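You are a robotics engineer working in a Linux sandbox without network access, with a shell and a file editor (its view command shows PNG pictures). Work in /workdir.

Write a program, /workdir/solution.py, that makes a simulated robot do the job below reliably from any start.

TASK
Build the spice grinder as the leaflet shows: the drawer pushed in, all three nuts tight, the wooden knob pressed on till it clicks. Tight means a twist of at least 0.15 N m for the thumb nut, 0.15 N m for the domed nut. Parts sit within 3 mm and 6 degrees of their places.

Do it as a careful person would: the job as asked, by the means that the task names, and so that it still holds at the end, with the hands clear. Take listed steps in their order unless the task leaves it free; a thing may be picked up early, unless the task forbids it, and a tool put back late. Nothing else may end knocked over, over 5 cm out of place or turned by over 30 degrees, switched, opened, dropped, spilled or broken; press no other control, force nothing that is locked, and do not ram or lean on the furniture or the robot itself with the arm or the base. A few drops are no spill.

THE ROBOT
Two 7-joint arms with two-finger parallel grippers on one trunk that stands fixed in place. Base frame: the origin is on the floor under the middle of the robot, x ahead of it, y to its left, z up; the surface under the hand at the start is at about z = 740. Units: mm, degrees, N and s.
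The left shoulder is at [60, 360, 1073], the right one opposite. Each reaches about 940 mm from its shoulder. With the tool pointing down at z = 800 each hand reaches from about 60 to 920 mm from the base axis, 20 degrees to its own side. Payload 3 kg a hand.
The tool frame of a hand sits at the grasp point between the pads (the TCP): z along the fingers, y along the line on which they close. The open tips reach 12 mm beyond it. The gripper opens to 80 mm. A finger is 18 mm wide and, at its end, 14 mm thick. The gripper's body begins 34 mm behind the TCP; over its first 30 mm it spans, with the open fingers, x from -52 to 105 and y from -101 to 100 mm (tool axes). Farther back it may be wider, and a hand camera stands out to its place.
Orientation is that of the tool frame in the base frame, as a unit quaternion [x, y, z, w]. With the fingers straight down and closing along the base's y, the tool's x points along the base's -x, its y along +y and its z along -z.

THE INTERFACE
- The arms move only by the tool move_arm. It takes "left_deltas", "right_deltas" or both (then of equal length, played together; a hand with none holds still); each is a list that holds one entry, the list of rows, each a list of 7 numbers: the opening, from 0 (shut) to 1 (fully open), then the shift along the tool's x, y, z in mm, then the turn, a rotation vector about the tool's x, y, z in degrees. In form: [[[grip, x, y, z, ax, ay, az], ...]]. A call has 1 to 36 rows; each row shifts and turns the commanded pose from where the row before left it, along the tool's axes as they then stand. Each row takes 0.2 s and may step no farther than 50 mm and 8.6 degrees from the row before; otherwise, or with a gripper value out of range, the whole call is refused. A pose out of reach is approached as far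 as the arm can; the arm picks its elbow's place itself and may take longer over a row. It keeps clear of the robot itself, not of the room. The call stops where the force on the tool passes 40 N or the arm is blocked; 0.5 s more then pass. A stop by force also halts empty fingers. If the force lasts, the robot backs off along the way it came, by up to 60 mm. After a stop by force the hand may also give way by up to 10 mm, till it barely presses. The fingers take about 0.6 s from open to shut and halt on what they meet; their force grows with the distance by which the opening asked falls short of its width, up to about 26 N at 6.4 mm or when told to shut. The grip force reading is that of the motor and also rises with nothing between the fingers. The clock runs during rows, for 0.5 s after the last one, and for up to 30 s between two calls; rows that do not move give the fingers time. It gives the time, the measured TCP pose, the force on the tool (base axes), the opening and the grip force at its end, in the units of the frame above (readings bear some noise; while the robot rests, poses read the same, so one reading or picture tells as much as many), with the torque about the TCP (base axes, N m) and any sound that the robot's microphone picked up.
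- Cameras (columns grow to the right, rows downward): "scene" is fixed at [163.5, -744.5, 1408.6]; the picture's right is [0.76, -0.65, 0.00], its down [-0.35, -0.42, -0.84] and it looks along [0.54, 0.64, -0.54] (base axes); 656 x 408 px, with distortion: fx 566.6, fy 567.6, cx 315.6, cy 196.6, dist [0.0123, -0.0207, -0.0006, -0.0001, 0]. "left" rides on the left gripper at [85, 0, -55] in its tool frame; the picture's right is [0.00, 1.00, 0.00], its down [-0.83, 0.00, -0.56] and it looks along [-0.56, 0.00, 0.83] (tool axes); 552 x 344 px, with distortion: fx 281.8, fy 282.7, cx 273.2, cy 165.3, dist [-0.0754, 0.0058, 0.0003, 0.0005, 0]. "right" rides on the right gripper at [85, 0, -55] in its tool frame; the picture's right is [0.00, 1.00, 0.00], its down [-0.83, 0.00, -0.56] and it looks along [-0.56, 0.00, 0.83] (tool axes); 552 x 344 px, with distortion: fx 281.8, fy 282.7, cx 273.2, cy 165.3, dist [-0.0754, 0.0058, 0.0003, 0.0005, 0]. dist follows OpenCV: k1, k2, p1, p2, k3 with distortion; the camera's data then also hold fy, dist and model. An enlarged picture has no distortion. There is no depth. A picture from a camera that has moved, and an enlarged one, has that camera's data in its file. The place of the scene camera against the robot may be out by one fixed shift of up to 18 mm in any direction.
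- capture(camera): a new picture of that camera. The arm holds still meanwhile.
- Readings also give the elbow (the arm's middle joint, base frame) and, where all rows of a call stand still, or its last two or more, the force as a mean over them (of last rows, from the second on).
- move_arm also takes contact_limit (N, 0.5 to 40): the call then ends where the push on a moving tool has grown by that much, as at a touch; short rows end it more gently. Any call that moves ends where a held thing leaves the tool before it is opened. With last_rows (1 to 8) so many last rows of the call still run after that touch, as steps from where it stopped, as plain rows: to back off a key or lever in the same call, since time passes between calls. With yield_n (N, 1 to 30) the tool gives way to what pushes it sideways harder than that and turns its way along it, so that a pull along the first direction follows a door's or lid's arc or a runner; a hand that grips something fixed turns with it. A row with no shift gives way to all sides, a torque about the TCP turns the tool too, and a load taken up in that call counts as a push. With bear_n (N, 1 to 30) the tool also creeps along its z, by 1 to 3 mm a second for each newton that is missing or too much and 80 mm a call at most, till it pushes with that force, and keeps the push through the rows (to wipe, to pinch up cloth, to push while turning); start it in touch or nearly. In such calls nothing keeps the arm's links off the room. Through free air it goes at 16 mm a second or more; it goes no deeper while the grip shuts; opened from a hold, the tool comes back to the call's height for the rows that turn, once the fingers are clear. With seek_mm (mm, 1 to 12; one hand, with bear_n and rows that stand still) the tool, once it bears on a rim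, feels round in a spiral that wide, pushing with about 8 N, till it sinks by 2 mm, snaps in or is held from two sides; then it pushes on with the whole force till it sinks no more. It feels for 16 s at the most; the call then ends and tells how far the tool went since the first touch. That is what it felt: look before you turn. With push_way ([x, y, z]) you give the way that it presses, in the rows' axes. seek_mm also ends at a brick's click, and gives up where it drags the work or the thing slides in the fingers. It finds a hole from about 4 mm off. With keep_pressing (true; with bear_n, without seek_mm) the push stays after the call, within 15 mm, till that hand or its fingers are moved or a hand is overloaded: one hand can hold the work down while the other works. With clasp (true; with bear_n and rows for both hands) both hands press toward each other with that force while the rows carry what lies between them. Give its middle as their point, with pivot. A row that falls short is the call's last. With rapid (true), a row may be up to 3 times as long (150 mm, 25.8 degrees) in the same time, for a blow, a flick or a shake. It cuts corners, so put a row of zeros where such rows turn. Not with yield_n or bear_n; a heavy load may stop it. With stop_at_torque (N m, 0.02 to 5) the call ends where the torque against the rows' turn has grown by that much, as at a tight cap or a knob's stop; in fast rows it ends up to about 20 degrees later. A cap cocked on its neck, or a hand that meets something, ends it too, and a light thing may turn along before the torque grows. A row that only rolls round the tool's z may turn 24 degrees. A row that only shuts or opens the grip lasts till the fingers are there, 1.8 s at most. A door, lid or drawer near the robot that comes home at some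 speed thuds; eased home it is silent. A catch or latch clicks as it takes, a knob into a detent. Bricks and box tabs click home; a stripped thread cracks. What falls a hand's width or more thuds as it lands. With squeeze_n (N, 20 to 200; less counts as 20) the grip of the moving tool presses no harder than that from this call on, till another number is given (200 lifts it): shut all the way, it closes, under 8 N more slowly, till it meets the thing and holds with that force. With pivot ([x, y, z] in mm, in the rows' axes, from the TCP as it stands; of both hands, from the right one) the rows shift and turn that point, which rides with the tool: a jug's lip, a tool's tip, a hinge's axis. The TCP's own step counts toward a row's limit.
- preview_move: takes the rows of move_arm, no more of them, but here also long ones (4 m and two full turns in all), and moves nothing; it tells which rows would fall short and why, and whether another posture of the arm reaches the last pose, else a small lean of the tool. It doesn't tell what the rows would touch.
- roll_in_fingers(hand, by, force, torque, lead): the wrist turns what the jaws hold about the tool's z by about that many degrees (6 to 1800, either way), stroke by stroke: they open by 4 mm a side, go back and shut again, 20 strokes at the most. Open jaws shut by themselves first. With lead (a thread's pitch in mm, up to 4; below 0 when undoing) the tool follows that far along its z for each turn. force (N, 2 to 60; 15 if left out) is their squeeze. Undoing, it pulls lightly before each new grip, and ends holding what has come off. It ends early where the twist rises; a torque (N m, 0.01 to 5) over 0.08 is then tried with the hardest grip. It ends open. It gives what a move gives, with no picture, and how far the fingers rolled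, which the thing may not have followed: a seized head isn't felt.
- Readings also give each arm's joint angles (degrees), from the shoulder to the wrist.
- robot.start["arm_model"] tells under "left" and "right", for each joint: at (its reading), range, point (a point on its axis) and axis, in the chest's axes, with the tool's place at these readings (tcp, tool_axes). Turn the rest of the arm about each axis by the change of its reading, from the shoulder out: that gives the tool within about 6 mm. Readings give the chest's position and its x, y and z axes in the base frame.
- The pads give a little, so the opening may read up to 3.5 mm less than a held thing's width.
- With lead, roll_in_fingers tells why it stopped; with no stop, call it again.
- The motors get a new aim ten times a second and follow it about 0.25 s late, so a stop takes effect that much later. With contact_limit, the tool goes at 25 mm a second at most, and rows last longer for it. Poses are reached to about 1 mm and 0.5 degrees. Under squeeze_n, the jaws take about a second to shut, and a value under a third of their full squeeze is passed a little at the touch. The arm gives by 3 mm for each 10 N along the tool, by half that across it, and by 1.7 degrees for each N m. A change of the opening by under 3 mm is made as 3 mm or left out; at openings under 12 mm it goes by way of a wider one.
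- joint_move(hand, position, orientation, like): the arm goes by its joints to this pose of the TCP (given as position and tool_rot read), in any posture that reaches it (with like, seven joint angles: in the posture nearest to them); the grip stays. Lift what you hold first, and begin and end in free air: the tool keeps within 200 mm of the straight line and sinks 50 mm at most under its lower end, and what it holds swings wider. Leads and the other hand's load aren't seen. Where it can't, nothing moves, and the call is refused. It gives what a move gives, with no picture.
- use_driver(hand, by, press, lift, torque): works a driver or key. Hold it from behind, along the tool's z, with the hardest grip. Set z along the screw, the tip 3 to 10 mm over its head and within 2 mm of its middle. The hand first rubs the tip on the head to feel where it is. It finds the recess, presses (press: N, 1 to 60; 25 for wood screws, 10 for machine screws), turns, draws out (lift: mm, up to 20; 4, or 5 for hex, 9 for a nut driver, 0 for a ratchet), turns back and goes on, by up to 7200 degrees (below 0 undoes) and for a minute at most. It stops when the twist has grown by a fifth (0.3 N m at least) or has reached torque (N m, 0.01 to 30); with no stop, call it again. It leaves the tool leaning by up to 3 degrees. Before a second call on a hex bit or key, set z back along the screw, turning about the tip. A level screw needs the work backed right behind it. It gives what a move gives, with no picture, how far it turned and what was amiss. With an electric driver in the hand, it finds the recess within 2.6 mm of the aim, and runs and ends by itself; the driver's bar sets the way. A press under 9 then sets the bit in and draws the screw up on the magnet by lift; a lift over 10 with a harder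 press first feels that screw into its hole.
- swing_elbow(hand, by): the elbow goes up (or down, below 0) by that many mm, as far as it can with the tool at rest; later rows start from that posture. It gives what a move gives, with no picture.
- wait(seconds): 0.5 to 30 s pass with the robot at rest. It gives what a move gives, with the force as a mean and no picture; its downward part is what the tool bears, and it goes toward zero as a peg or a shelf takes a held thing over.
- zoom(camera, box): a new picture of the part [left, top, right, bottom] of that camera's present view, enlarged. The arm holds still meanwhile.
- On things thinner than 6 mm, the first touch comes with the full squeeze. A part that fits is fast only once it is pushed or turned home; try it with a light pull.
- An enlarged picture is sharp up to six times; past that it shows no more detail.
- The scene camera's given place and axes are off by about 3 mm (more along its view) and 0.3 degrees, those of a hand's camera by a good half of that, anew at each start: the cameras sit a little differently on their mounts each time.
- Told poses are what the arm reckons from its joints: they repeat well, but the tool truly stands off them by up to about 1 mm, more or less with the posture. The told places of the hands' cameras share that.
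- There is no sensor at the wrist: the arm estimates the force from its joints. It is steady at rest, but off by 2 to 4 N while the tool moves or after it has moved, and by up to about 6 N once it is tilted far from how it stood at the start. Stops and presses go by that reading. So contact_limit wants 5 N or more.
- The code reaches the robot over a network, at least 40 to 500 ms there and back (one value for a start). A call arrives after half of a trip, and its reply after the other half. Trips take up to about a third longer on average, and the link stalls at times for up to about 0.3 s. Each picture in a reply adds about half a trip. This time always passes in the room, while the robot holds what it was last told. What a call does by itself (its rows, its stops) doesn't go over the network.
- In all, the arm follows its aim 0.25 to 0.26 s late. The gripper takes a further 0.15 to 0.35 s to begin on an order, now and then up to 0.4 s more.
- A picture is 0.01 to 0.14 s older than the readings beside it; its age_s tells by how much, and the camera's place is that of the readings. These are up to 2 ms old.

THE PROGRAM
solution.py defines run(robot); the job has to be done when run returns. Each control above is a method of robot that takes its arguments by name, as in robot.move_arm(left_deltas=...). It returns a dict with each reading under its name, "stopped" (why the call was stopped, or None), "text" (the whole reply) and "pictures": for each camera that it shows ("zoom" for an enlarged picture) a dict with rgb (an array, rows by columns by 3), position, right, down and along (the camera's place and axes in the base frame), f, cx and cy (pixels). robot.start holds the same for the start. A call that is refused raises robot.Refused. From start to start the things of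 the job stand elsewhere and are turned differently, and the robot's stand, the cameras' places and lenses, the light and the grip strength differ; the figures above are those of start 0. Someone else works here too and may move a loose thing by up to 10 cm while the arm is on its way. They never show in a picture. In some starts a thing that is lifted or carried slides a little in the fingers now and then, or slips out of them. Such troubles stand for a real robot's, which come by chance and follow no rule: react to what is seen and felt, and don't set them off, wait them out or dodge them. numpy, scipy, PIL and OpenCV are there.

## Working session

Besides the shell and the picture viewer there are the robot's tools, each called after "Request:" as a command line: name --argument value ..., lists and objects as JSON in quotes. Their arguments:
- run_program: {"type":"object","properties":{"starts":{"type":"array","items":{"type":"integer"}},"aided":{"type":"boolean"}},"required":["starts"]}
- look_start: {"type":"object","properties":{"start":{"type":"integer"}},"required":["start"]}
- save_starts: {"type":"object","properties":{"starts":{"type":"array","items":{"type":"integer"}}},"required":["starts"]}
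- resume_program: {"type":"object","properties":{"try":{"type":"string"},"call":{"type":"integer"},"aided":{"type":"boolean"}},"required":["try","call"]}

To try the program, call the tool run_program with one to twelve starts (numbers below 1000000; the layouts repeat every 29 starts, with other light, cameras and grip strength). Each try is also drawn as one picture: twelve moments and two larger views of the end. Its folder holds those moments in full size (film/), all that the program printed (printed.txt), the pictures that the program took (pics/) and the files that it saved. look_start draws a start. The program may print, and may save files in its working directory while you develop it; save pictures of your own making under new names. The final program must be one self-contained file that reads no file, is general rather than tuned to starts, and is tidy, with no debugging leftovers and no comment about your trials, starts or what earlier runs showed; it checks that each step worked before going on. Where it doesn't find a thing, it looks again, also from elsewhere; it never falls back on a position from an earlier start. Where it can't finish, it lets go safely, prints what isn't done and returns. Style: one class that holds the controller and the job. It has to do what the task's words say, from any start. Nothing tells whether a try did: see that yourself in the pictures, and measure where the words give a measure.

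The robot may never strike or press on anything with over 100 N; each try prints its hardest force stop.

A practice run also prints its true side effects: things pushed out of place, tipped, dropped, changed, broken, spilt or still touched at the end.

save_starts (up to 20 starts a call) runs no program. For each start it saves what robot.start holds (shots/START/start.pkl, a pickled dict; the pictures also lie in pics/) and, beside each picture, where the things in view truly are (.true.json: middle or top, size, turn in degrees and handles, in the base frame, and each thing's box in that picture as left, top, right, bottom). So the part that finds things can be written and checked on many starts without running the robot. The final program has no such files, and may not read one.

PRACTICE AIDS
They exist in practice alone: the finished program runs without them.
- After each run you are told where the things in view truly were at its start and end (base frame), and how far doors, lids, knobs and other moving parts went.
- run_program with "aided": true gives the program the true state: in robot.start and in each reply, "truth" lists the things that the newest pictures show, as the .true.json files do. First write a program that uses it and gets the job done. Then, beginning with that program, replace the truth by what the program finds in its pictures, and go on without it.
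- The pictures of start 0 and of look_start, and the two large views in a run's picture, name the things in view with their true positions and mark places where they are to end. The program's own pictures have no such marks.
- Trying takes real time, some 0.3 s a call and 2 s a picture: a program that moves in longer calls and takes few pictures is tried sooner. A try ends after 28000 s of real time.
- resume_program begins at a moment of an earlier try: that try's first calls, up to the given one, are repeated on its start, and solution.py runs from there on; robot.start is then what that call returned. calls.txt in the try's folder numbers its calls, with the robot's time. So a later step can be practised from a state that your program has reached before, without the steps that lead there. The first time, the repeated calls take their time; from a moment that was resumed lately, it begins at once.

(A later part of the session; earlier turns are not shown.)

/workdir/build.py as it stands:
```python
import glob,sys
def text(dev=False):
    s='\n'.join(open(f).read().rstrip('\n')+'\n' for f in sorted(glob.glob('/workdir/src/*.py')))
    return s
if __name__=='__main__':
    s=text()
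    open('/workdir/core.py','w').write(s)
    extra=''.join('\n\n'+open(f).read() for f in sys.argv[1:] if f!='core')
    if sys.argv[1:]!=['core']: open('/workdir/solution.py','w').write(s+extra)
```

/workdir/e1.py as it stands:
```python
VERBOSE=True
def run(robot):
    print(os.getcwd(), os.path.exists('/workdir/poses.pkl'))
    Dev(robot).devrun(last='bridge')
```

```bash
cd /workdir && cat runs/015_start1/log.txt | tail -80 && ls runs/015_start1 && wc -l src/* devhooks.py e1.py dv.py build.py
```

```text
== find (call 0, 0 s, real 0)
   #1 2s l {} p[479.5, 380.4, 1019.3] F[1.1, 0.6, -1.9] gap 80.0  
   #2 4s r {} p[480.2, -60.0, 1020.0] F[0.7, -1.5, 0.0] gap 80.0  
   #5 6s l {} p[691.2, 379.7, 1020.4] F[-0.3, -0.3, -1.1] gap 80.0  
   #8 9s l {} p[689.8, 119.5, 1020.3] F[0.5, 0.7, -0.6] gap 80.0  
   #11 11s l {} p[480.1, 121.3, 1020.3] F[0.5, -0.2, -0.6] gap 80.0  
 survey {'leafle': (912.0, -351.0, -90), 'case': (707.0, 21.0, 84), 'drawer': (674.0, 172.0, -89), 'hopper': (504.0, 264.0, 0), 'bridge': (730.0, -166.0, 78), 'rest': (702.0, -160.0, 78), 'crank': (597.0, -286.0, 73), 'ring': (474.0, 0.0, 0), 'knob': (490.0, -157.0, 39), 'collar': (745.0, -362.0, 0), 'bushin': (834.0, 12.0, 0), 'first ': (530.0, -314.0, 0), 'second': (580.0, -119.0, 0), 'domed ': (546.0, 50.0, 0), 'shaft': (758.0, 292.0, 0)}
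  opening evidence -2.52
== case (call 13, 11 s, real 31)
 pick drawer left at [652. 211. 776.] heading 1 lean [-0.  0. -0.]
   #14 43s r {} p[430.5, -499.7, 1039.5] F[0.7, 0.0, -0.3] gap 80.0  
   #15 46s l {} p[651.9, 211.7, 974.7] F[0.6, 1.0, -0.5] gap 21.8  
   #17 47s l {} p[652.9, 209.9, 823.1] F[-0.6, 0.3, -0.8] gap 21.8  
  see #18 drawer: OK q0.70 c0.61 [675.14 172.39 739.02] y-88.83 t0.38 moved(tool) [-0.78  0.06  0.78] [0.03 0.15 0.01] true-err [ 1.29 -0.61 -0.48] yaw -89.0 tilt 0
   #19 48s l {} p[652.3, 211.1, 813.7] F[-0.6, 0.5, 0.1] gap 21.8  
   #20 49s l {} p[652.2, 211.0, 814.9] F[-0.1, 0.1, -0.9] gap 21.8  
  settle 2 calls err [0.15 0.07 0.12] [-0.34 -0.23  0.02]
   #21 51s l {'contact_limit': 10} p[652.5, 210.4, 775.2] F[0.3, 0.1, -0.7] gap 21.8  
  settle 0 calls err [-0.14 -0.53 -0.18] [0.11 0.23 0.02]
   #22 52s l {} p[652.6, 210.5, 775.2] F[0.5, 0.0, -0.5] gap 4.5  
   #23 54s l {} p[652.1, 210.5, 797.6] F[0.2, 1.0, -2.3] gap 4.5  
in pick
    self.check_load([])
    ~~~~~~~~~~~~~~~^^^^
  File "solution.py", line 1054, in check_load
    pose = self.measure(name, views, (2, 0.2, 2, 0.7, 4, 0.7), 7, axes=self.tool(hand))
  File "solution.py", line 1443, in measure
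    P0 = self.pose_of(name); P = super().measure(name, views, *a, **k)
                                 ~~~~~~~~~~~~~~~^^^^^^^^^^^^^^^^^^^^^^
  File "solution.py", line 1033, in measure
    pose, edges = fit_pose(SOLIDS[name], pose, views, others, spread, reach, axes)
                  ~~~~~~~~^^^^^^^^^^^^^^^^^^^^^^^^^^^^^^^^^^^^^^^^^^^^^^^^^^^^^^^^
  File "solution.py", line 1419, in fit_pose
    P, q = _fit(*a, **k); LAST.update(q=q, P=P); return P, q
           ~~~~^^^^^^^^^
  File "solution.py", line 468, in fit_pose
    distance = min(norm(view["camera"][:3, 3] - pose[:3, 3]) / view["fx"] for view in views)
ValueError: min() iterable argument is empty

calls.txt
film
film.png
log.txt
pics
printed.txt
solution.py
state0000.pkl
state0013.pkl
v0003.pkl
v0004.pkl
v0006.pkl
v0007.pkl
v0009.pkl
v0010.pkl
v0012.pkl
v0013.pkl
v0016.pkl
v0018.pkl
  199 src/10_geometry.py
   80 src/20_parts.py
   88 src/25_holds.py
  119 src/30_edges.py
  164 src/40_search.py
   87 src/50_arm.py
  317 src/60_robot.py
  351 src/70_job.py
   74 devhooks.py
    4 e1.py
   57 dv.py
    9 build.py
 1549 total
```

```bash
cd /workdir && cat src/10_geometry.py src/20_parts.py src/25_holds.py
```

```text
"""Build the spice grinder of the leaflet with two arms and their hand cameras.

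Every part is a few blocks and turned shapes. The same models serve to find a
part by its colours, to measure its pose by its edges, and to keep the hands
clear of it. Poses are 4 x 4 matrices; lengths are in mm, angles in degrees.
"""

import functools
import itertools

import cv2
import numpy as np
from numpy.linalg import inv, norm
from scipy.spatial import cKDTree
from scipy.spatial.transform import Rotation

TABLE_Z = 740.0
UP = np.array([0.0, 0.0, 1.0])
HANDS = ("left", "right")


# ---------------------------------------------------------------- poses

def shift(x=0.0, y=0.0, z=0.0):
    pose = np.eye(4)
    pose[:3, 3] = x, y, z
    return pose


def turn(x=0.0, y=0.0, z=0.0):
    """The pose turned by a rotation vector."""
    pose = np.eye(4)
    pose[:3, :3] = Rotation.from_rotvec([x, y, z], degrees=True).as_matrix()
    return pose


def carry(pose, points):
    return np.asarray(points, float) @ pose[:3, :3].T + pose[:3, 3]


def rotation_of(pose):
    return Rotation.from_matrix(pose[:3, :3]).as_rotvec(degrees=True)


def yaw_of(pose):
    return np.degrees(np.arctan2(pose[1, 0] - pose[0, 1], pose[0, 0] + pose[1, 1]))


def tilt_of(pose):
    return np.degrees(np.arccos(np.clip(pose[2, 2], -1, 1)))


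def wrap(angle):
    return (angle + 180.0) % 360.0 - 180.0


def on_table(x, y, yaw=0.0):
    return shift(x, y, TABLE_Z) @ turn(z=yaw)


def levelled(pose):
    return shift(*pose[:3, 3]) @ turn(z=yaw_of(pose))


def raised(pose, height):
    return shift(z=height) @ pose


DOWN = turn(y=180)


# ---------------------------------------------------------------- solids

def block(colour, x, y, z, holes=(), frame=np.eye(4)):
    """A box; each extent is a (low, high) pair or a half width."""
    low, high = np.array([(-e, e) if np.isscalar(e) else e for e in (x, y, z)], float).T
    return dict(colour=colour, frame=frame, low=low, high=high, profile=None, holes=holes)


def turned(colour, profile, holes=(), frame=np.eye(4)):
    """A body of revolution about z, from (radius, height) pairs."""
    profile = np.array(profile, float)
    radius = profile[:, 0].max()
    solid = block(colour, radius, radius, (profile[0, 1], profile[-1, 1]), holes, frame)
    return dict(solid, profile=profile)


def wire(lines):
    """Straight edges with no body between them."""
    lines = np.array(lines, float)
    return dict(block(None, 0, 0, 0), lines=lines)


def bore(radius, low, high, x=0.0):
    return turned(None, [(radius, low), (radius, high)], frame=shift(x))


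def inside(solid, points, depth):
    """Which points, given in the solid's own frame, lie deeper than depth in it."""
    within = np.all((points > solid["low"] + depth) & (points < solid["high"] - depth), axis=-1)
    if solid["profile"] is not None:
        radius, height = solid["profile"].T
        limit = np.interp(points[..., 2], height, radius) - depth
        within &= np.hypot(points[..., 0], points[..., 1]) < limit
    for hole in solid["holes"]:
        within &= ~inside(hole, carry(inv(hole["frame"]), points), -depth)
    return within


def placed(solids, pose):
    return [dict(solid, frame=pose @ solid["frame"]) for solid in solids]


def hidden(points, eye, solids):
    """Which points cannot be seen from the eye."""
    blocked = np.zeros(len(points), bool)
    for solid in solids:
        back = inv(solid["frame"])
        start = carry(back, points)
        ray = carry(back, eye) - start + 1e-9
        first, second = (solid["low"] - start) / ray, (solid["high"] - start) / ray
        enter = np.maximum(np.minimum(first, second).max(axis=1), 0)
        leave = np.minimum(np.maximum(first, second).min(axis=1), 1)
        hit = np.flatnonzero((leave > enter) & ~blocked)
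        along = enter[hit, None] + (leave - enter)[hit, None] * np.linspace(0.01, 0.99, 36)
        samples = start[hit, None] + along[..., None] * ray[hit, None]
        blocked[hit] = inside(solid, samples, 0.15).any(axis=1)
    return blocked


def line_points(start, end, spacing):
    count = max(1, round(norm(end - start) / spacing))
    points = start + np.outer((np.arange(count) + 0.5) / count, end - start)
    return points, np.tile((end - start) / norm(end - start), (count, 1))


def circle_points(radius, height, spacing):
    angle = np.linspace(0, 2 * np.pi, max(8, round(2 * np.pi * radius / spacing)), endpoint=False)
    cos, sin = np.cos(angle), np.sin(angle)
    return np.c_[radius * cos, radius * sin, height + 0 * cos], np.c_[-sin, cos, 0 * cos]


def solid_edges(solid, eye, spacing):
    """Lines that may show from the eye, as (points, tangents, is a sharp corner)."""
    lines = []
    if "lines" in solid:
        lines = [(*line_points(a, b, spacing), True) for a, b in solid["lines"]]
    elif solid["profile"] is None:
        corners = np.array(list(itertools.product(*zip(solid["low"], solid["high"]))))
        for a, b in itertools.combinations(corners, 2):
            if np.count_nonzero(a != b) == 1:
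                lines.append((*line_points(a, b, spacing), True))
    else:
        profile = solid["profile"]
        steps = np.diff(profile, axis=0)
        slopes = np.degrees(np.r_[0, np.arctan2(steps[:, 1], steps[:, 0]), np.pi])
        for (radius, height), bend in zip(profile, np.abs(np.diff(slopes))):
            lines.append((*circle_points(radius, height, spacing), bend > 40))
        ex, ey, ez = carry(inv(solid["frame"]), eye)
        for (r, z), (dr, dz) in zip(profile, steps):
            cosine = (r + dr / dz * (ez - z)) / np.hypot(ex, ey) if dz else 2.0
            for side in (-1, 1) if abs(cosine) < 1 else ():
                angle = np.arctan2(ey, ex) + side * np.arccos(cosine)
                out = np.array([np.cos(angle), np.sin(angle), 0.0])
                ends = r * out + z * UP, (r + dr) * out + (z + dz) * UP
                lines.append((*line_points(*ends, spacing), True))
    frame = solid["frame"]
    lines = [(carry(frame, p), t @ frame[:3, :3].T, sharp) for p, t, sharp in lines]
    for hole in placed(solid["holes"], frame):
        lines += solid_edges(hole, eye, spacing)
    return lines


def surface_points(solid, spacing):
    """Points all over a solid, in the frame that it is placed in."""
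    if solid["profile"] is None:
        axes = [np.linspace(a, b, int((b - a) / spacing) + 2)
                for a, b in zip(solid["low"], solid["high"])]
        points = np.stack(np.meshgrid(*axes), axis=-1).reshape(-1, 3)
        points = points[np.any((points == solid["low"]) | (points == solid["high"]), axis=1)]
    else:
        outline = np.vstack([[0, solid["low"][2]], solid["profile"], [0, solid["high"][2]]])
        rings = [np.linspace(a, b, int(norm(b - a) / spacing) + 1, endpoint=False)
                 for a, b in zip(outline, outline[1:])]
        points = np.vstack([circle_points(r, z, spacing)[0] for r, z in np.vstack(rings)])
    points = points[inside(solid, points, -0.05)]
    holes = [surface_points(hole, spacing) for hole in solid["holes"]]
    points = np.vstack([points] + [p[inside(solid, p, -0.05)] for p in holes])
    return carry(solid["frame"], points)


def distance_to(solid, points):
    """Distance of points, in the solid's own frame, to the box or cylinder round it."""
    gap = np.maximum(solid["low"] - points, points - solid["high"])
    if solid["profile"] is not None:
        radial = np.hypot(points[..., 0], points[..., 1]) - solid["high"][0]
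        gap = np.stack([radial, gap[..., 2]], axis=-1)
    return norm(np.maximum(gap, 0), axis=-1) + np.minimum(gap.max(axis=-1), 0)


# ---------------------------------------------------------------- the parts

POST = [(3, 82), (3, 131), (2.85, 131), (2.85, 146), (2.0, 147)]
THUMB_NUT = [turned("brass", [(11.9, 0), (11.9, 14)], [bore(3.4, 0, 14)])]

SOLIDS = {
    "case": [
        block("black", 74, 66, (2, 14)),
        block("dark wood", 62, 56, (14, 72), [block(None, 42.3, (-56, 46), (14, 56.5))]),
        block("dark wood", 72, 62, (72, 82), [bore(21.3, 72, 82)]),
        turned("steel", POST, frame=shift(60)),
        turned("steel", POST, frame=shift(-60)),
    ],
    "drawer": [
        block("pale wood", 41.5, (-36, 62), (0, 39), [block(None, 36.5, (-36, 57), (4, 39))]),
        block("dark wood", 45, (-44, -36), (0, 45)),
        turned("brass", [(3, 44), (3, 54), (9, 54), (9, 60), (6, 63)],
               frame=shift(z=22) @ turn(x=90)),
    ],
    "ring": [
        turned("black", [(20.3, 0), (20.3, 11), (26, 11), (26, 22)],
               [turned(None, [(13, 0), (13, 11), (17.7, 22)])]),
    ],
    "shaft": [
        turned("steel", [(12.5, 0), (12.5, 11.5), (5.7, 31.5), (5.7, 80), (4.6, 80), (4.6, 88),
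                         (2.85, 89), (2.85, 102), (2.0, 103)]),
    ],
    "hopper": [
        turned("copper", [(31, 0), (31, 11), (48, 42)],
               [turned(None, [(27, 0), (27, 11), (44.5, 42)])]),
    ],
    "bridge": [
        block("black", 70, 14, (0, 8), [bore(9.5, 0, 8), bore(3.5, 0, 8, 60), bore(3.5, 0, 8, -60)]),
    ],
    "first thumb nut": THUMB_NUT,
    "second thumb nut": THUMB_NUT,
    "bushing": [turned("grey", [(9, 0), (9, 6), (13, 6), (13, 15)], [bore(6.2, 0, 15)])],
    "collar": [turned("grey", [(19.9, 0), (19.9, 9)], [bore(6.2, 0, 9)])],
    "crank": [
        block("red", (-55, -33), 11, (0, 10), [block(None, (-48.25, -39.75), 4.25, (0, 10))]),
        block("red", (-33, 55), 7.5, (0, 8)),
        turned("steel", [(4.2, 8), (4.2, 24), (3.2, 25)], frame=shift(46)),
    ],
    "domed nut": [turned("black", [(12.9, 0), (12.9, 14), (11, 17), (6, 19)])],
    "knob": [turned("pale wood", [(10.5, 0), (10.5, 15), (14, 22), (15, 29), (9, 37)])],
    "rest": [
        block("pale wood", (31, 42), 52, (0, 10)),
        block("pale wood", (-42, -31), 52, (0, 10)),
        block("pale wood", 31, 7, (0, 4)),
    ],
    "leaflet": [block("paper", 210, (0, 2), (0, 305), frame=shift(y=-96) @ turn(x=-30))],
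}


def finger_solids(gap):
    fingers = []
    for frame in (shift(y=gap / 2), turn(z=180) @ shift(y=gap / 2)):
        fingers += [block(None, 9, (0, 14), (-9, 12), frame=frame),
                    block(None, 10, (0, 20), (-18, -9), frame=frame),
                    block(None, 11, (0, 27), (-34, -18), frame=frame)]
    return fingers


PALM = [
    block(None, 19, 101, (-55, -34)),
    block(None, 30, 101, (-103, -55)),
    block(None, (-52, -26), 20, (-83, -47)),
    block(None, (70, 110), 15, (-88, -49)),
    block(None, (30, 72), 10, (-105, -62)),
    block(None, 22, (0, 95), (-150, -103)),
    turned(None, [(50, -270), (50, -103)]),
]

# The outline of an open finger's pad, as the hand's camera sees it.
PAD_OUTLINE = np.array([
    [(8.2, 54.0, 10.5), (8.2, 39.9, 10.0)], [(8.2, 49.8, 9.7), (8.2, 49.9, -4.3)],
    [(8.2, 55.0, 9.8), (8.2, 55.1, -4.4)], [(7.2, 48.9, -4.9), (-8.8, 48.9, -4.8)],
    [(-9.8, 48.8, -4.8), (-9.8, 41.2, -4.6)], [(-9.8, 40.7, -3.7), (-9.8, 40.7, 1.6)]])
OPEN_PADS = [wire(np.vstack([PAD_OUTLINE, PAD_OUTLINE * (1, -1, 1)]))]
# Where each part belongs in the case's frame, in the leaflet's order; the height at
# which its underside first meets what it goes on; and the part that guides it there.
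SEATS = {
    "drawer": (shift(0, -20, 14.3), None, "case"),
    "ring": (shift(z=70.5), 82, "case"),
    "shaft": (shift(z=70), 93, "case"),
    "hopper": (shift(z=82), 93, "case"),
    "bridge": (shift(z=124), 147, "case"),
    "first thumb nut": (shift(60, 0, 132), 147, "case"),
    "second thumb nut": (shift(-60, 0, 132), 147, "case"),
    "bushing": (shift(z=126), 173, "bridge"),
    "collar": (shift(z=141), 173, "shaft"),
    "crank": (shift(44, 0, 150), 173, "shaft"),
    "domed nut": (shift(z=160), 173, "shaft"),
    "knob": (shift(90, 0, 158), 175, "crank"),
}

# Round parts: the height of the grasp point on the axis, and the width there.
ROUND_HOLDS = {
    "ring": (23, 51.5), "shaft": (75, 11), "first thumb nut": (15, 23),
    "second thumb nut": (15, 23), "bushing": (20, 25.5), "collar": (14, 39),
    "domed nut": (15, 24.5), "knob": (29, 29),
}


def is_round(name):
    return name in ROUND_HOLDS or name == "hopper"


def basic_holds(name):
    """Grasps in a part's frame, as (tool pose, width, whether it serves for fitting)."""
    around, both_ways = range(0, 360, 15), (0, 180)
    if name in ROUND_HOLDS:
        height, width = ROUND_HOLDS[name]
        return [(shift(z=height) @ turn(z=a) @ DOWN, width, True) for a in around]
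    if name == "hopper":
        return [(turn(z=a) @ shift(0, 43.5, 36.5) @ turn(x=-29.5) @ turn(z=b) @ DOWN, 3.6, True)
                for a in around for b in both_ways]
    if name == "case":
        return [(shift(0, y, 83.5) @ turn(z=a) @ DOWN, 42.8, True)
                for y in (-40.7, 40.7) for a in both_ways]
    if name == "drawer":
        sides = [(shift(x, y, 36) @ turn(z=a) @ DOWN, 5, (y, a) == (-22, 90))
                 for x in (-39, 39) for y in (-22, 40) for a in (90, -90)]
        ends = [(shift(0, y, z) @ turn(z=a) @ DOWN, width, False)
                for y, z, width in ((-40, 46, 8), (59.5, 36, 5)) for a in both_ways]
        return sides + ends
    if name == "bridge":
        return [(shift(x, 0, 14.3) @ turn(z=a) @ DOWN, 27.5, abs(x) == 29)
                for x in (-29, 29, 0, -52, 52) for a in both_ways]
    arm = [(shift(x, 0, 13.7) @ turn(z=a) @ DOWN, 15, x == -20)
           for x in (-20, 2, 24) for a in both_ways]
    return arm + [(shift(46, 0, 25) @ turn(z=a) @ DOWN, 8.4, False) for a in around[::2]]


def holds(name, pose, for_fitting):
    """The ways to take a part as it lies. Leaning ones reach farther, and stand it up."""
    lying = tilt_of(pose) > 45
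    pitches = range(-135, 136, 15) if lying else (0,) if for_fitting else range(-30, 31, 10)
    rolls = (0, -6, 6, -12, 12) if name in ("case", "bridge") and not for_fitting else (0,)
    found = []
    for (basic, width, fits), pitch, roll in itertools.product(basic_holds(name), pitches, rolls):
        grasp = basic @ turn(y=pitch)
        if lying and (for_fitting or abs((pose @ grasp)[2, 1]) > 0.1 or (pose @ grasp)[2, 2] > -0.6):
            continue
        if fits or not for_fitting:
            corner = 12 * np.cos(np.radians(pitch)) + 9 * abs(np.sin(np.radians(pitch)))
            grasp = grasp if lying else raised(grasp, corner - 12)
            found.append(dict(grasp=grasp, taken=raised(grasp, abs(roll) / 4) @ turn(x=roll),
                              width=width, opening=min(80, width + (9 if name == "case" else 17)),
                              cost=abs(pitch) / 5 + abs(roll) + 4 * (not fits)))
    return found


def resting(name, tilt=0):
    """The pose of a part that lies at the origin, tipped over by tilt."""
    if name in ("bridge", "case", "leaflet"):
        return shift(z=10 * (name == "bridge"))
    points = np.vstack([surface_points(s, 2) for s in placed(SOLIDS[name], turn(y=tilt))])
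    return shift(z=-points[:, 2].min()) @ turn(y=tilt)


@functools.cache
def cloud(name):
    """Points all over a part, to keep clear of."""
    spacing = {"leaflet": 10, "case": 6, "drawer": 5}.get(name, 3.5)
    return np.vstack([surface_points(solid, spacing) for solid in SOLIDS[name]])
```

```bash
cd /workdir && cat src/60_robot.py
```

```text
# ---------------------------------------------------------------- the robot and the job

CAMERA_MOUNT = shift(85, 0, -55) @ turn(y=-34.21) @ turn(z=90)
STANDBY = {"left": shift(430, 500, 1040) @ DOWN, "right": shift(430, -500, 1040) @ DOWN}
# Rounds of looks over the table: x, lean, y of the left hand, y of the right hand.
SURVEYS = (
    ((480, 20, 380, -60), (690, 0, 380, -60), (690, 0, 120, -330), (480, 20, 120, -330)),
    ((420, 15, 20, -450), (740, 10, 220, -250), (740, 10, 480, -150), (420, 15, 480, 20)),
)
SEARCH_ORDER = ("leaflet", "case", "drawer", "hopper", "bridge", "rest", "crank", "ring", "knob",
                "collar", "bushing", "first thumb nut", "second thumb nut", "domed nut", "shaft")
# In the case's frame: room round the case, and for the drawer and the hand that brings it.
CASE_ROOM = block(None, 110, 102, (-5, 300))
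DRAWER_ROOM = (block(None, (-58, 80), (-222, 0), (11, 300)),
               block(None, (-85, 160), (-290, 0), (70, 300)))
HIGH = TABLE_Z + 235
TIGHT = 0.3


class GrinderBuilder:
    """Drives both arms and builds the grinder. A step that fails raises RuntimeError."""

    def __init__(self, robot):
        self.robot = robot
        self.reading = dict(robot.start)
        self.arms = {hand: arm_model(robot.start, hand) for hand in HANDS}
        self.opening = dict.fromkeys(HANDS, 80.0)
        self.lens = {}
        self.camera_fix = {}
        self.table_colour = {}
        self.loose = {}
        self.fitted = {}
        self.load = None

    # ------------------------------------------------------------ moving

    def call(self, control, **arguments):
        reply = getattr(self.robot, control)(**arguments)
        self.reading.update(reply)
        return reply

    def tool(self, hand):
        pose = shift(*self.reading[hand + "_position"])
        pose[:3, :3] = Rotation.from_quat(self.reading[hand + "_tool_rot"]).as_matrix()
        return pose

    def gap(self, hand):
        return self.reading[hand + "_finger_gap"]

    def rows(self, hand, poses):
        steps = [inv(a) @ b for a, b in zip([self.tool(hand)] + poses, poses)]
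        return [[self.opening[hand] / 80, *map(float, step[:3, 3]), *map(float, rotation_of(step))]
                for step in steps]

    def follow(self, hand, poses, **options):
        """Move through poses; tells whether that went without a stop."""
        for first in range(0, len(poses), 36):
            rows = self.rows(hand, poses[first:first + 36])
            if self.call("move_arm", **{hand + "_deltas": [rows]}, **options)["stopped"]:
                return False
        return True

    def move(self, hand, pose, step=40.0, **options):
        return self.follow(hand, between(self.tool(hand), pose, step), **options)

    def stay(self, hand, rows=1, **options):
        return self.follow(hand, [self.tool(hand)] * rows, **options)

    def set_opening(self, hand, opening):
        self.opening[hand] = float(opening)
        self.stay(hand)

    def settle(self, hand, pose, tolerance=0.25):
        """Repeat a short move until the measured pose is the one asked for."""
        for _ in range(8):
            error = inv(self.tool(hand)) @ pose
            if max(norm(error[:2, 3]), abs(error[2, 3]) / 2, norm(rotation_of(error))) < tolerance:
                break
            self.move(hand, pose)

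    def withdraw(self, hand, distance):
        self.move(hand, self.tool(hand) @ shift(z=-distance), step=15)

    # ------------------------------------------------------------ where things are

    def pose_of(self, name):
        if self.load and self.load["name"] == name:
            return self.tool(self.load["hand"]) @ inv(self.load["grasp"])
        return self.pose_of("case") @ self.fitted[name] if name in self.fitted else self.loose[name]

    def names(self, *without):
        return [name for name in [*self.loose, *self.fitted] if name not in without]

    def solids(self, *without):
        return [s for name in self.names(*without) for s in placed(SOLIDS[name], self.pose_of(name))]

    def points(self, *without):
        return np.vstack([carry(self.pose_of(name), cloud(name)) for name in self.names(*without)])

    def carried(self, hand):
        """The solids of what a hand holds, in its tool frame."""
        if self.load and self.load["hand"] == hand:
            return placed(SOLIDS[self.load["name"]], inv(self.load["grasp"]))
        return []

    # ------------------------------------------------------------ paths

    def route(self, hand, goal, floor):
        """A path up, across and down to the goal that is in reach and clear of things."""
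        start, load = self.tool(hand), self.carried(hand)
        moving = PALM + finger_solids(self.gap(hand) if load else 80) + load
        points = self.points(self.load["name"] if load else None) if self.loose else np.zeros((0, 3))
        base = max(floor, min(start[2, 3], goal[2, 3]))
        inward = np.array([560, np.clip((start[1, 3] + goal[1, 3]) / 2, -350, 350)])
        ways = itertools.product((14, 5), base + np.arange(0, 200, 25), (False, True), (False, True))
        for margin, height, by_middle, long_way in ways:
            first, last = (raised(pose, max(0, height - pose[2, 3])) for pose in (start, goal))
            stops = [first, last]
            if by_middle:
                stops[1:1] = [shift(*(inward - pose[:2, 3]), height - pose[2, 3]) @ pose for pose in stops]
            legs = [between(a, b, long_way=long_way and 2 * k + 2 == len(stops))
                    for k, (a, b) in enumerate(zip(stops, stops[1:]))]
            across = [pose for leg in legs for pose in leg]
            up, down = between(start, first), between(last, goal)
            joints, room = solve_arm(self.arms[hand], up + across + down)
            if room[len(up):].min() < 1 or np.abs(np.diff(joints, axis=0)).max() > 60:
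                continue
            fine = [p for a, b in zip([first] + across, across) for p in between(a, b, 20)]
            if clearance(moving, fine, points) > margin:
                return up + across + down
        raise RuntimeError(f"there is no free path for the {hand} hand")

    def travel(self, hand, goal, floor=HIGH):
        if not self.follow(hand, self.route(hand, goal, floor)):
            raise RuntimeError(f"the {hand} hand was stopped on its way")
        if norm(self.tool(hand)[:3, 3] - goal[:3, 3]) > 12:
            raise RuntimeError(f"the {hand} hand fell short")

    def stand_by(self, *hands):
        for hand in hands:
            if norm(self.tool(hand)[:3, 3] - STANDBY[hand][:3, 3]) > 20:
                self.travel(hand, STANDBY[hand])

    def strain(self, hand, poses, opening, points):
        """How awkward each tool pose is to get into along the tool; infinite where it can't be."""
        backed = [pose @ shift(z=-45) for pose in poses]
        room = solve_arm(self.arms[hand], poses + backed)[1].reshape(2, -1).min(axis=0)
        costs, fingers = np.full(len(poses), np.inf), finger_solids(opening)
        for k in np.flatnonzero(room > 4):
            way = between(backed[k], poses[k], 16)
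            palm = min(clearance(PALM, way, points), lowest(PALM, poses[k]))
            tips = clearance(fingers, way, points)
            if palm > 3.5 and tips > 1.0 and lowest(fingers, poses[k]) > 0.8:
                costs[k] = (max(0, 15 - palm) ** 2 / 12 + max(0, 8 - tips) ** 2 / 6
                            + max(0, 25 - room[k]) / 3 + abs(heading_and_lean(poses[k])[0]) / 90)
        return costs

    def plan(self, name, goals, for_fitting):
        """The best hand, hold and goal for taking a part to one of the goals, or None."""
        pose, points = self.pose_of(name), self.points(name)
        options, known = [], {}
        for hand in HANDS:
            side = (1 if hand == "left" else -1) * pose[1, 3]
            ways = holds(name, pose, for_fitting)
            for opening in {way["opening"] for way in ways} if side > -190 else ():
                alike = [way for way in ways if way["opening"] == opening
                         and clearance(PALM, [way["taken"]], cloud(name)) > 3]
                costs = self.strain(hand, [pose @ way["taken"] for way in alike], opening, points)
                options += [(cost + way["cost"] - min(side, 100) / 40, hand, way)
                            for cost, way in zip(costs, alike) if cost < np.inf]
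        best, choice = np.inf, None
        for cost, hand, way in sorted(options, key=lambda option: option[0])[:60]:
            if cost >= best:
                break
            targets = [goal @ way["grasp"] for goal, _ in goals]
            keys = [(hand, *np.round(target[:3], 2).flat) for target in targets]
            fresh = [k for k, key in enumerate(keys) if key not in known]
            if fresh:
                costs = self.strain(hand, [targets[k] for k in fresh], way["width"] + 9, points)
                known.update(zip([keys[k] for k in fresh], costs))
            for (goal, extra), key, target in zip(goals, keys, targets):
                swing = abs(wrap(heading_and_lean(target)[0] - heading_and_lean(pose @ way["grasp"])[0]))
                if cost + extra + known[key] + swing / 120 < best:
                    best, choice = cost + extra + known[key] + swing / 120, (hand, way, goal)
        return choice

    # ------------------------------------------------------------ seeing

    def view_of(self, hand, picture):
        camera = shift(*picture["position"])
        axes = np.transpose([picture["right"], picture["down"], picture["along"]])
        camera[:3, :3] = Rotation.from_matrix(axes).as_matrix()
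        tool = self.tool(hand)
        return dict(rgb=np.ascontiguousarray(picture["rgb"], np.uint8), told=inv(tool) @ camera,
                    camera=tool @ self.camera_fix.get(hand, CAMERA_MOUNT), tool=tool, hand=hand,
                    fx=picture["f"], fy=picture.get("fy", picture["f"]), cx=picture["cx"],
                    cy=picture["cy"], dist=picture.get("dist", [0.0] * 5),
                    table=self.table_colour.get(hand),
                    hands=placed(finger_solids(self.gap(hand)), tool))

    def look(self, hand, around=None):
        """A view from a hand's camera; enlarged round some points, if they are given."""
        if around is None:
            self.lens[hand] = self.call("capture", camera=hand)["pictures"][hand]
            return self.view_of(hand, self.lens[hand])
        whole = self.view_of(hand, self.lens[hand])
        size = np.array(whole["rgb"].shape[1::-1])
        pixels = np.clip(project(whole, around)[0], 0, size)
        half = size / 2 * np.clip(((np.ptp(pixels, axis=0) + 36) / size).max(), 1 / 5, 1)
        middle = np.clip((pixels.min(axis=0) + pixels.max(axis=0)) / 2, half, size - half)
        box = [int(value) for value in (*(middle - half), *(middle + half))]
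        return self.view_of(hand, self.call("zoom", camera=hand, box=box)["pictures"]["zoom"])

    def calibrate(self, views):
        """Find how each camera truly sits, from the open fingers in its views."""
        for hand in HANDS:
            own = [view for view in views if view["hand"] == hand]
            in_tool = [dict(view, camera=CAMERA_MOUNT, hands=[]) for view in own]
            offset, found = fit_pose(OPEN_PADS, np.eye(4), in_tool, [], (3, 3, 3, 0.01, 0.01, 0.01), 9)
            if found < 0.4:
                raise RuntimeError(f"the {hand} camera does not show its fingers")
            self.camera_fix[hand], self.table_colour[hand] = inv(offset) @ CAMERA_MOUNT, table_colour(own)
            for view in own:
                view.update(camera=view["tool"] @ self.camera_fix[hand], table=self.table_colour[hand])

    def sweep(self, stations):
        """Views of the table from both hands."""
        views = []
        for number, (x, lean, *sides) in enumerate(stations):
            goals = {hand: shift(x, y, 1020) @ DOWN @ turn(y=lean) for hand, y in zip(HANDS, sides)}
            if number == 0:
                for hand in sorted(HANDS, key=lambda h: -abs(goals[h][1, 3])):
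                    self.travel(hand, goals[hand], floor=1020)
            else:
                rows = {hand: self.rows(hand, between(self.tool(hand), goals[hand])) for hand in HANDS}
                count = max(map(len, rows.values())) + 1
                self.call("move_arm", **{
                    hand + "_deltas": [own + [own[0][:1] + [0.0] * 6] * (count - len(own))]
                    for hand, own in rows.items()})
            for hand in HANDS:
                views.append(self.look(hand))
                views[-1]["hands"] += placed(self.carried(hand), self.tool(hand))
        return views

    def search(self, name, views, known, wall):
        """The pose of a thing on the table, or None if nothing in the views is like it."""
        solids = list(SOLIDS[name])
        for part, pose in self.fitted.items() if name == "case" else ():
            solids += placed(SOLIDS[part], pose)
        tilt = 80 * (name == "knob")
        if name == "leaflet":
            yaws = range(-114, -65, 3)
        elif is_round(name):
            yaws = range(0, 360 if tilt else 1, 20)
        else:
            yaws = range(0, 180 if name in ("bridge", "rest") else 360, 8)
        allowed = GRID[..., 0] < wall - (70 if name == "leaflet" else 20)
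        best, choice = 0.0, None
        for score, pose in candidates(layer_maker(views, known), solids, resting(name, tilt), yaws, allowed, 3):
            pose, edges = fit_pose(solids, pose, views, known, (3, 3, 1, 0.5, 0.5, 10 if tilt else 4), 8)
            colours = colour_share(solids, pose, views, known)
            if min(score, edges, colours) > 0.27 and score + 2 * edges + colours > best:
                best, choice = score + 2 * edges + colours, pose
        return choice

    def survey(self):
        """Find everything that lies on the table, from further places where need be."""
        wanted = [name for name in SEARCH_ORDER if name not in self.fitted
                  and not (self.load and self.load["name"] == name)]
        views, found = [], {}
        for stations in SURVEYS:
            views += self.sweep(stations)
            if len(self.camera_fix) < len(HANDS):
                self.calibrate(views)
            known, wall = [], wall_distance(views)
            for name in wanted:
                if found.get(name) is None:
                    found[name] = self.search(name, views, known, wall)
                if found[name] is not None:
                    self.loose[name] = found[name]
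                    for part in [name, *self.fitted] if name == "case" else [name]:
                        known += placed(SOLIDS[part], self.pose_of(part))
            missing = [name for name in wanted if found[name] is None]
            if not missing:
                return views
        raise RuntimeError("not found: " + ", ".join(missing))

    def measure(self, name, views, spread, reach=5.0, axes=np.eye(4), pose=None):
        """The pose of a part near where it should be, or None if it is not seen there."""
        others = self.solids(name)
        pose = self.pose_of(name) if pose is None else pose
        pose, edges = fit_pose(SOLIDS[name], pose, views, others, spread, reach, axes)
        colours = colour_share(SOLIDS[name], pose, views, others)
        return pose if edges > 0.25 and colours > 0.25 else None

    def relocate(self, name, view):
        """Measure a part on the table anew; it may lie flat or be propped up."""
        lying = tilt_of(self.loose[name]) > 45
        spread = (3, 3, 0.8, 0.3, 0.3, 5 if lying else 2)
        if name == "crank":
            spread = (3, 3, 2, 4, 4, 2)
        pose = self.measure(name, [view], spread, reach=7)
        if pose is None:
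            raise RuntimeError(f"the {name} is not where it was")
        self.loose[name] = levelled(pose) if tilt_of(pose) < 3 else pose

    def check_load(self, views):
        """Measure how the part lies in the fingers."""
        hand, name = self.load["hand"], self.load["name"]
        if self.gap(hand) < self.load["width"] / 2:
            self.load = None
            raise RuntimeError(f"the {name} slipped out of the fingers")
        pose = self.measure(name, views, (2, 0.2, 2, 0.7, 4, 0.7), 7, axes=self.tool(hand))
        if pose is not None:
            self.load["grasp"] = inv(pose) @ self.tool(hand)
```

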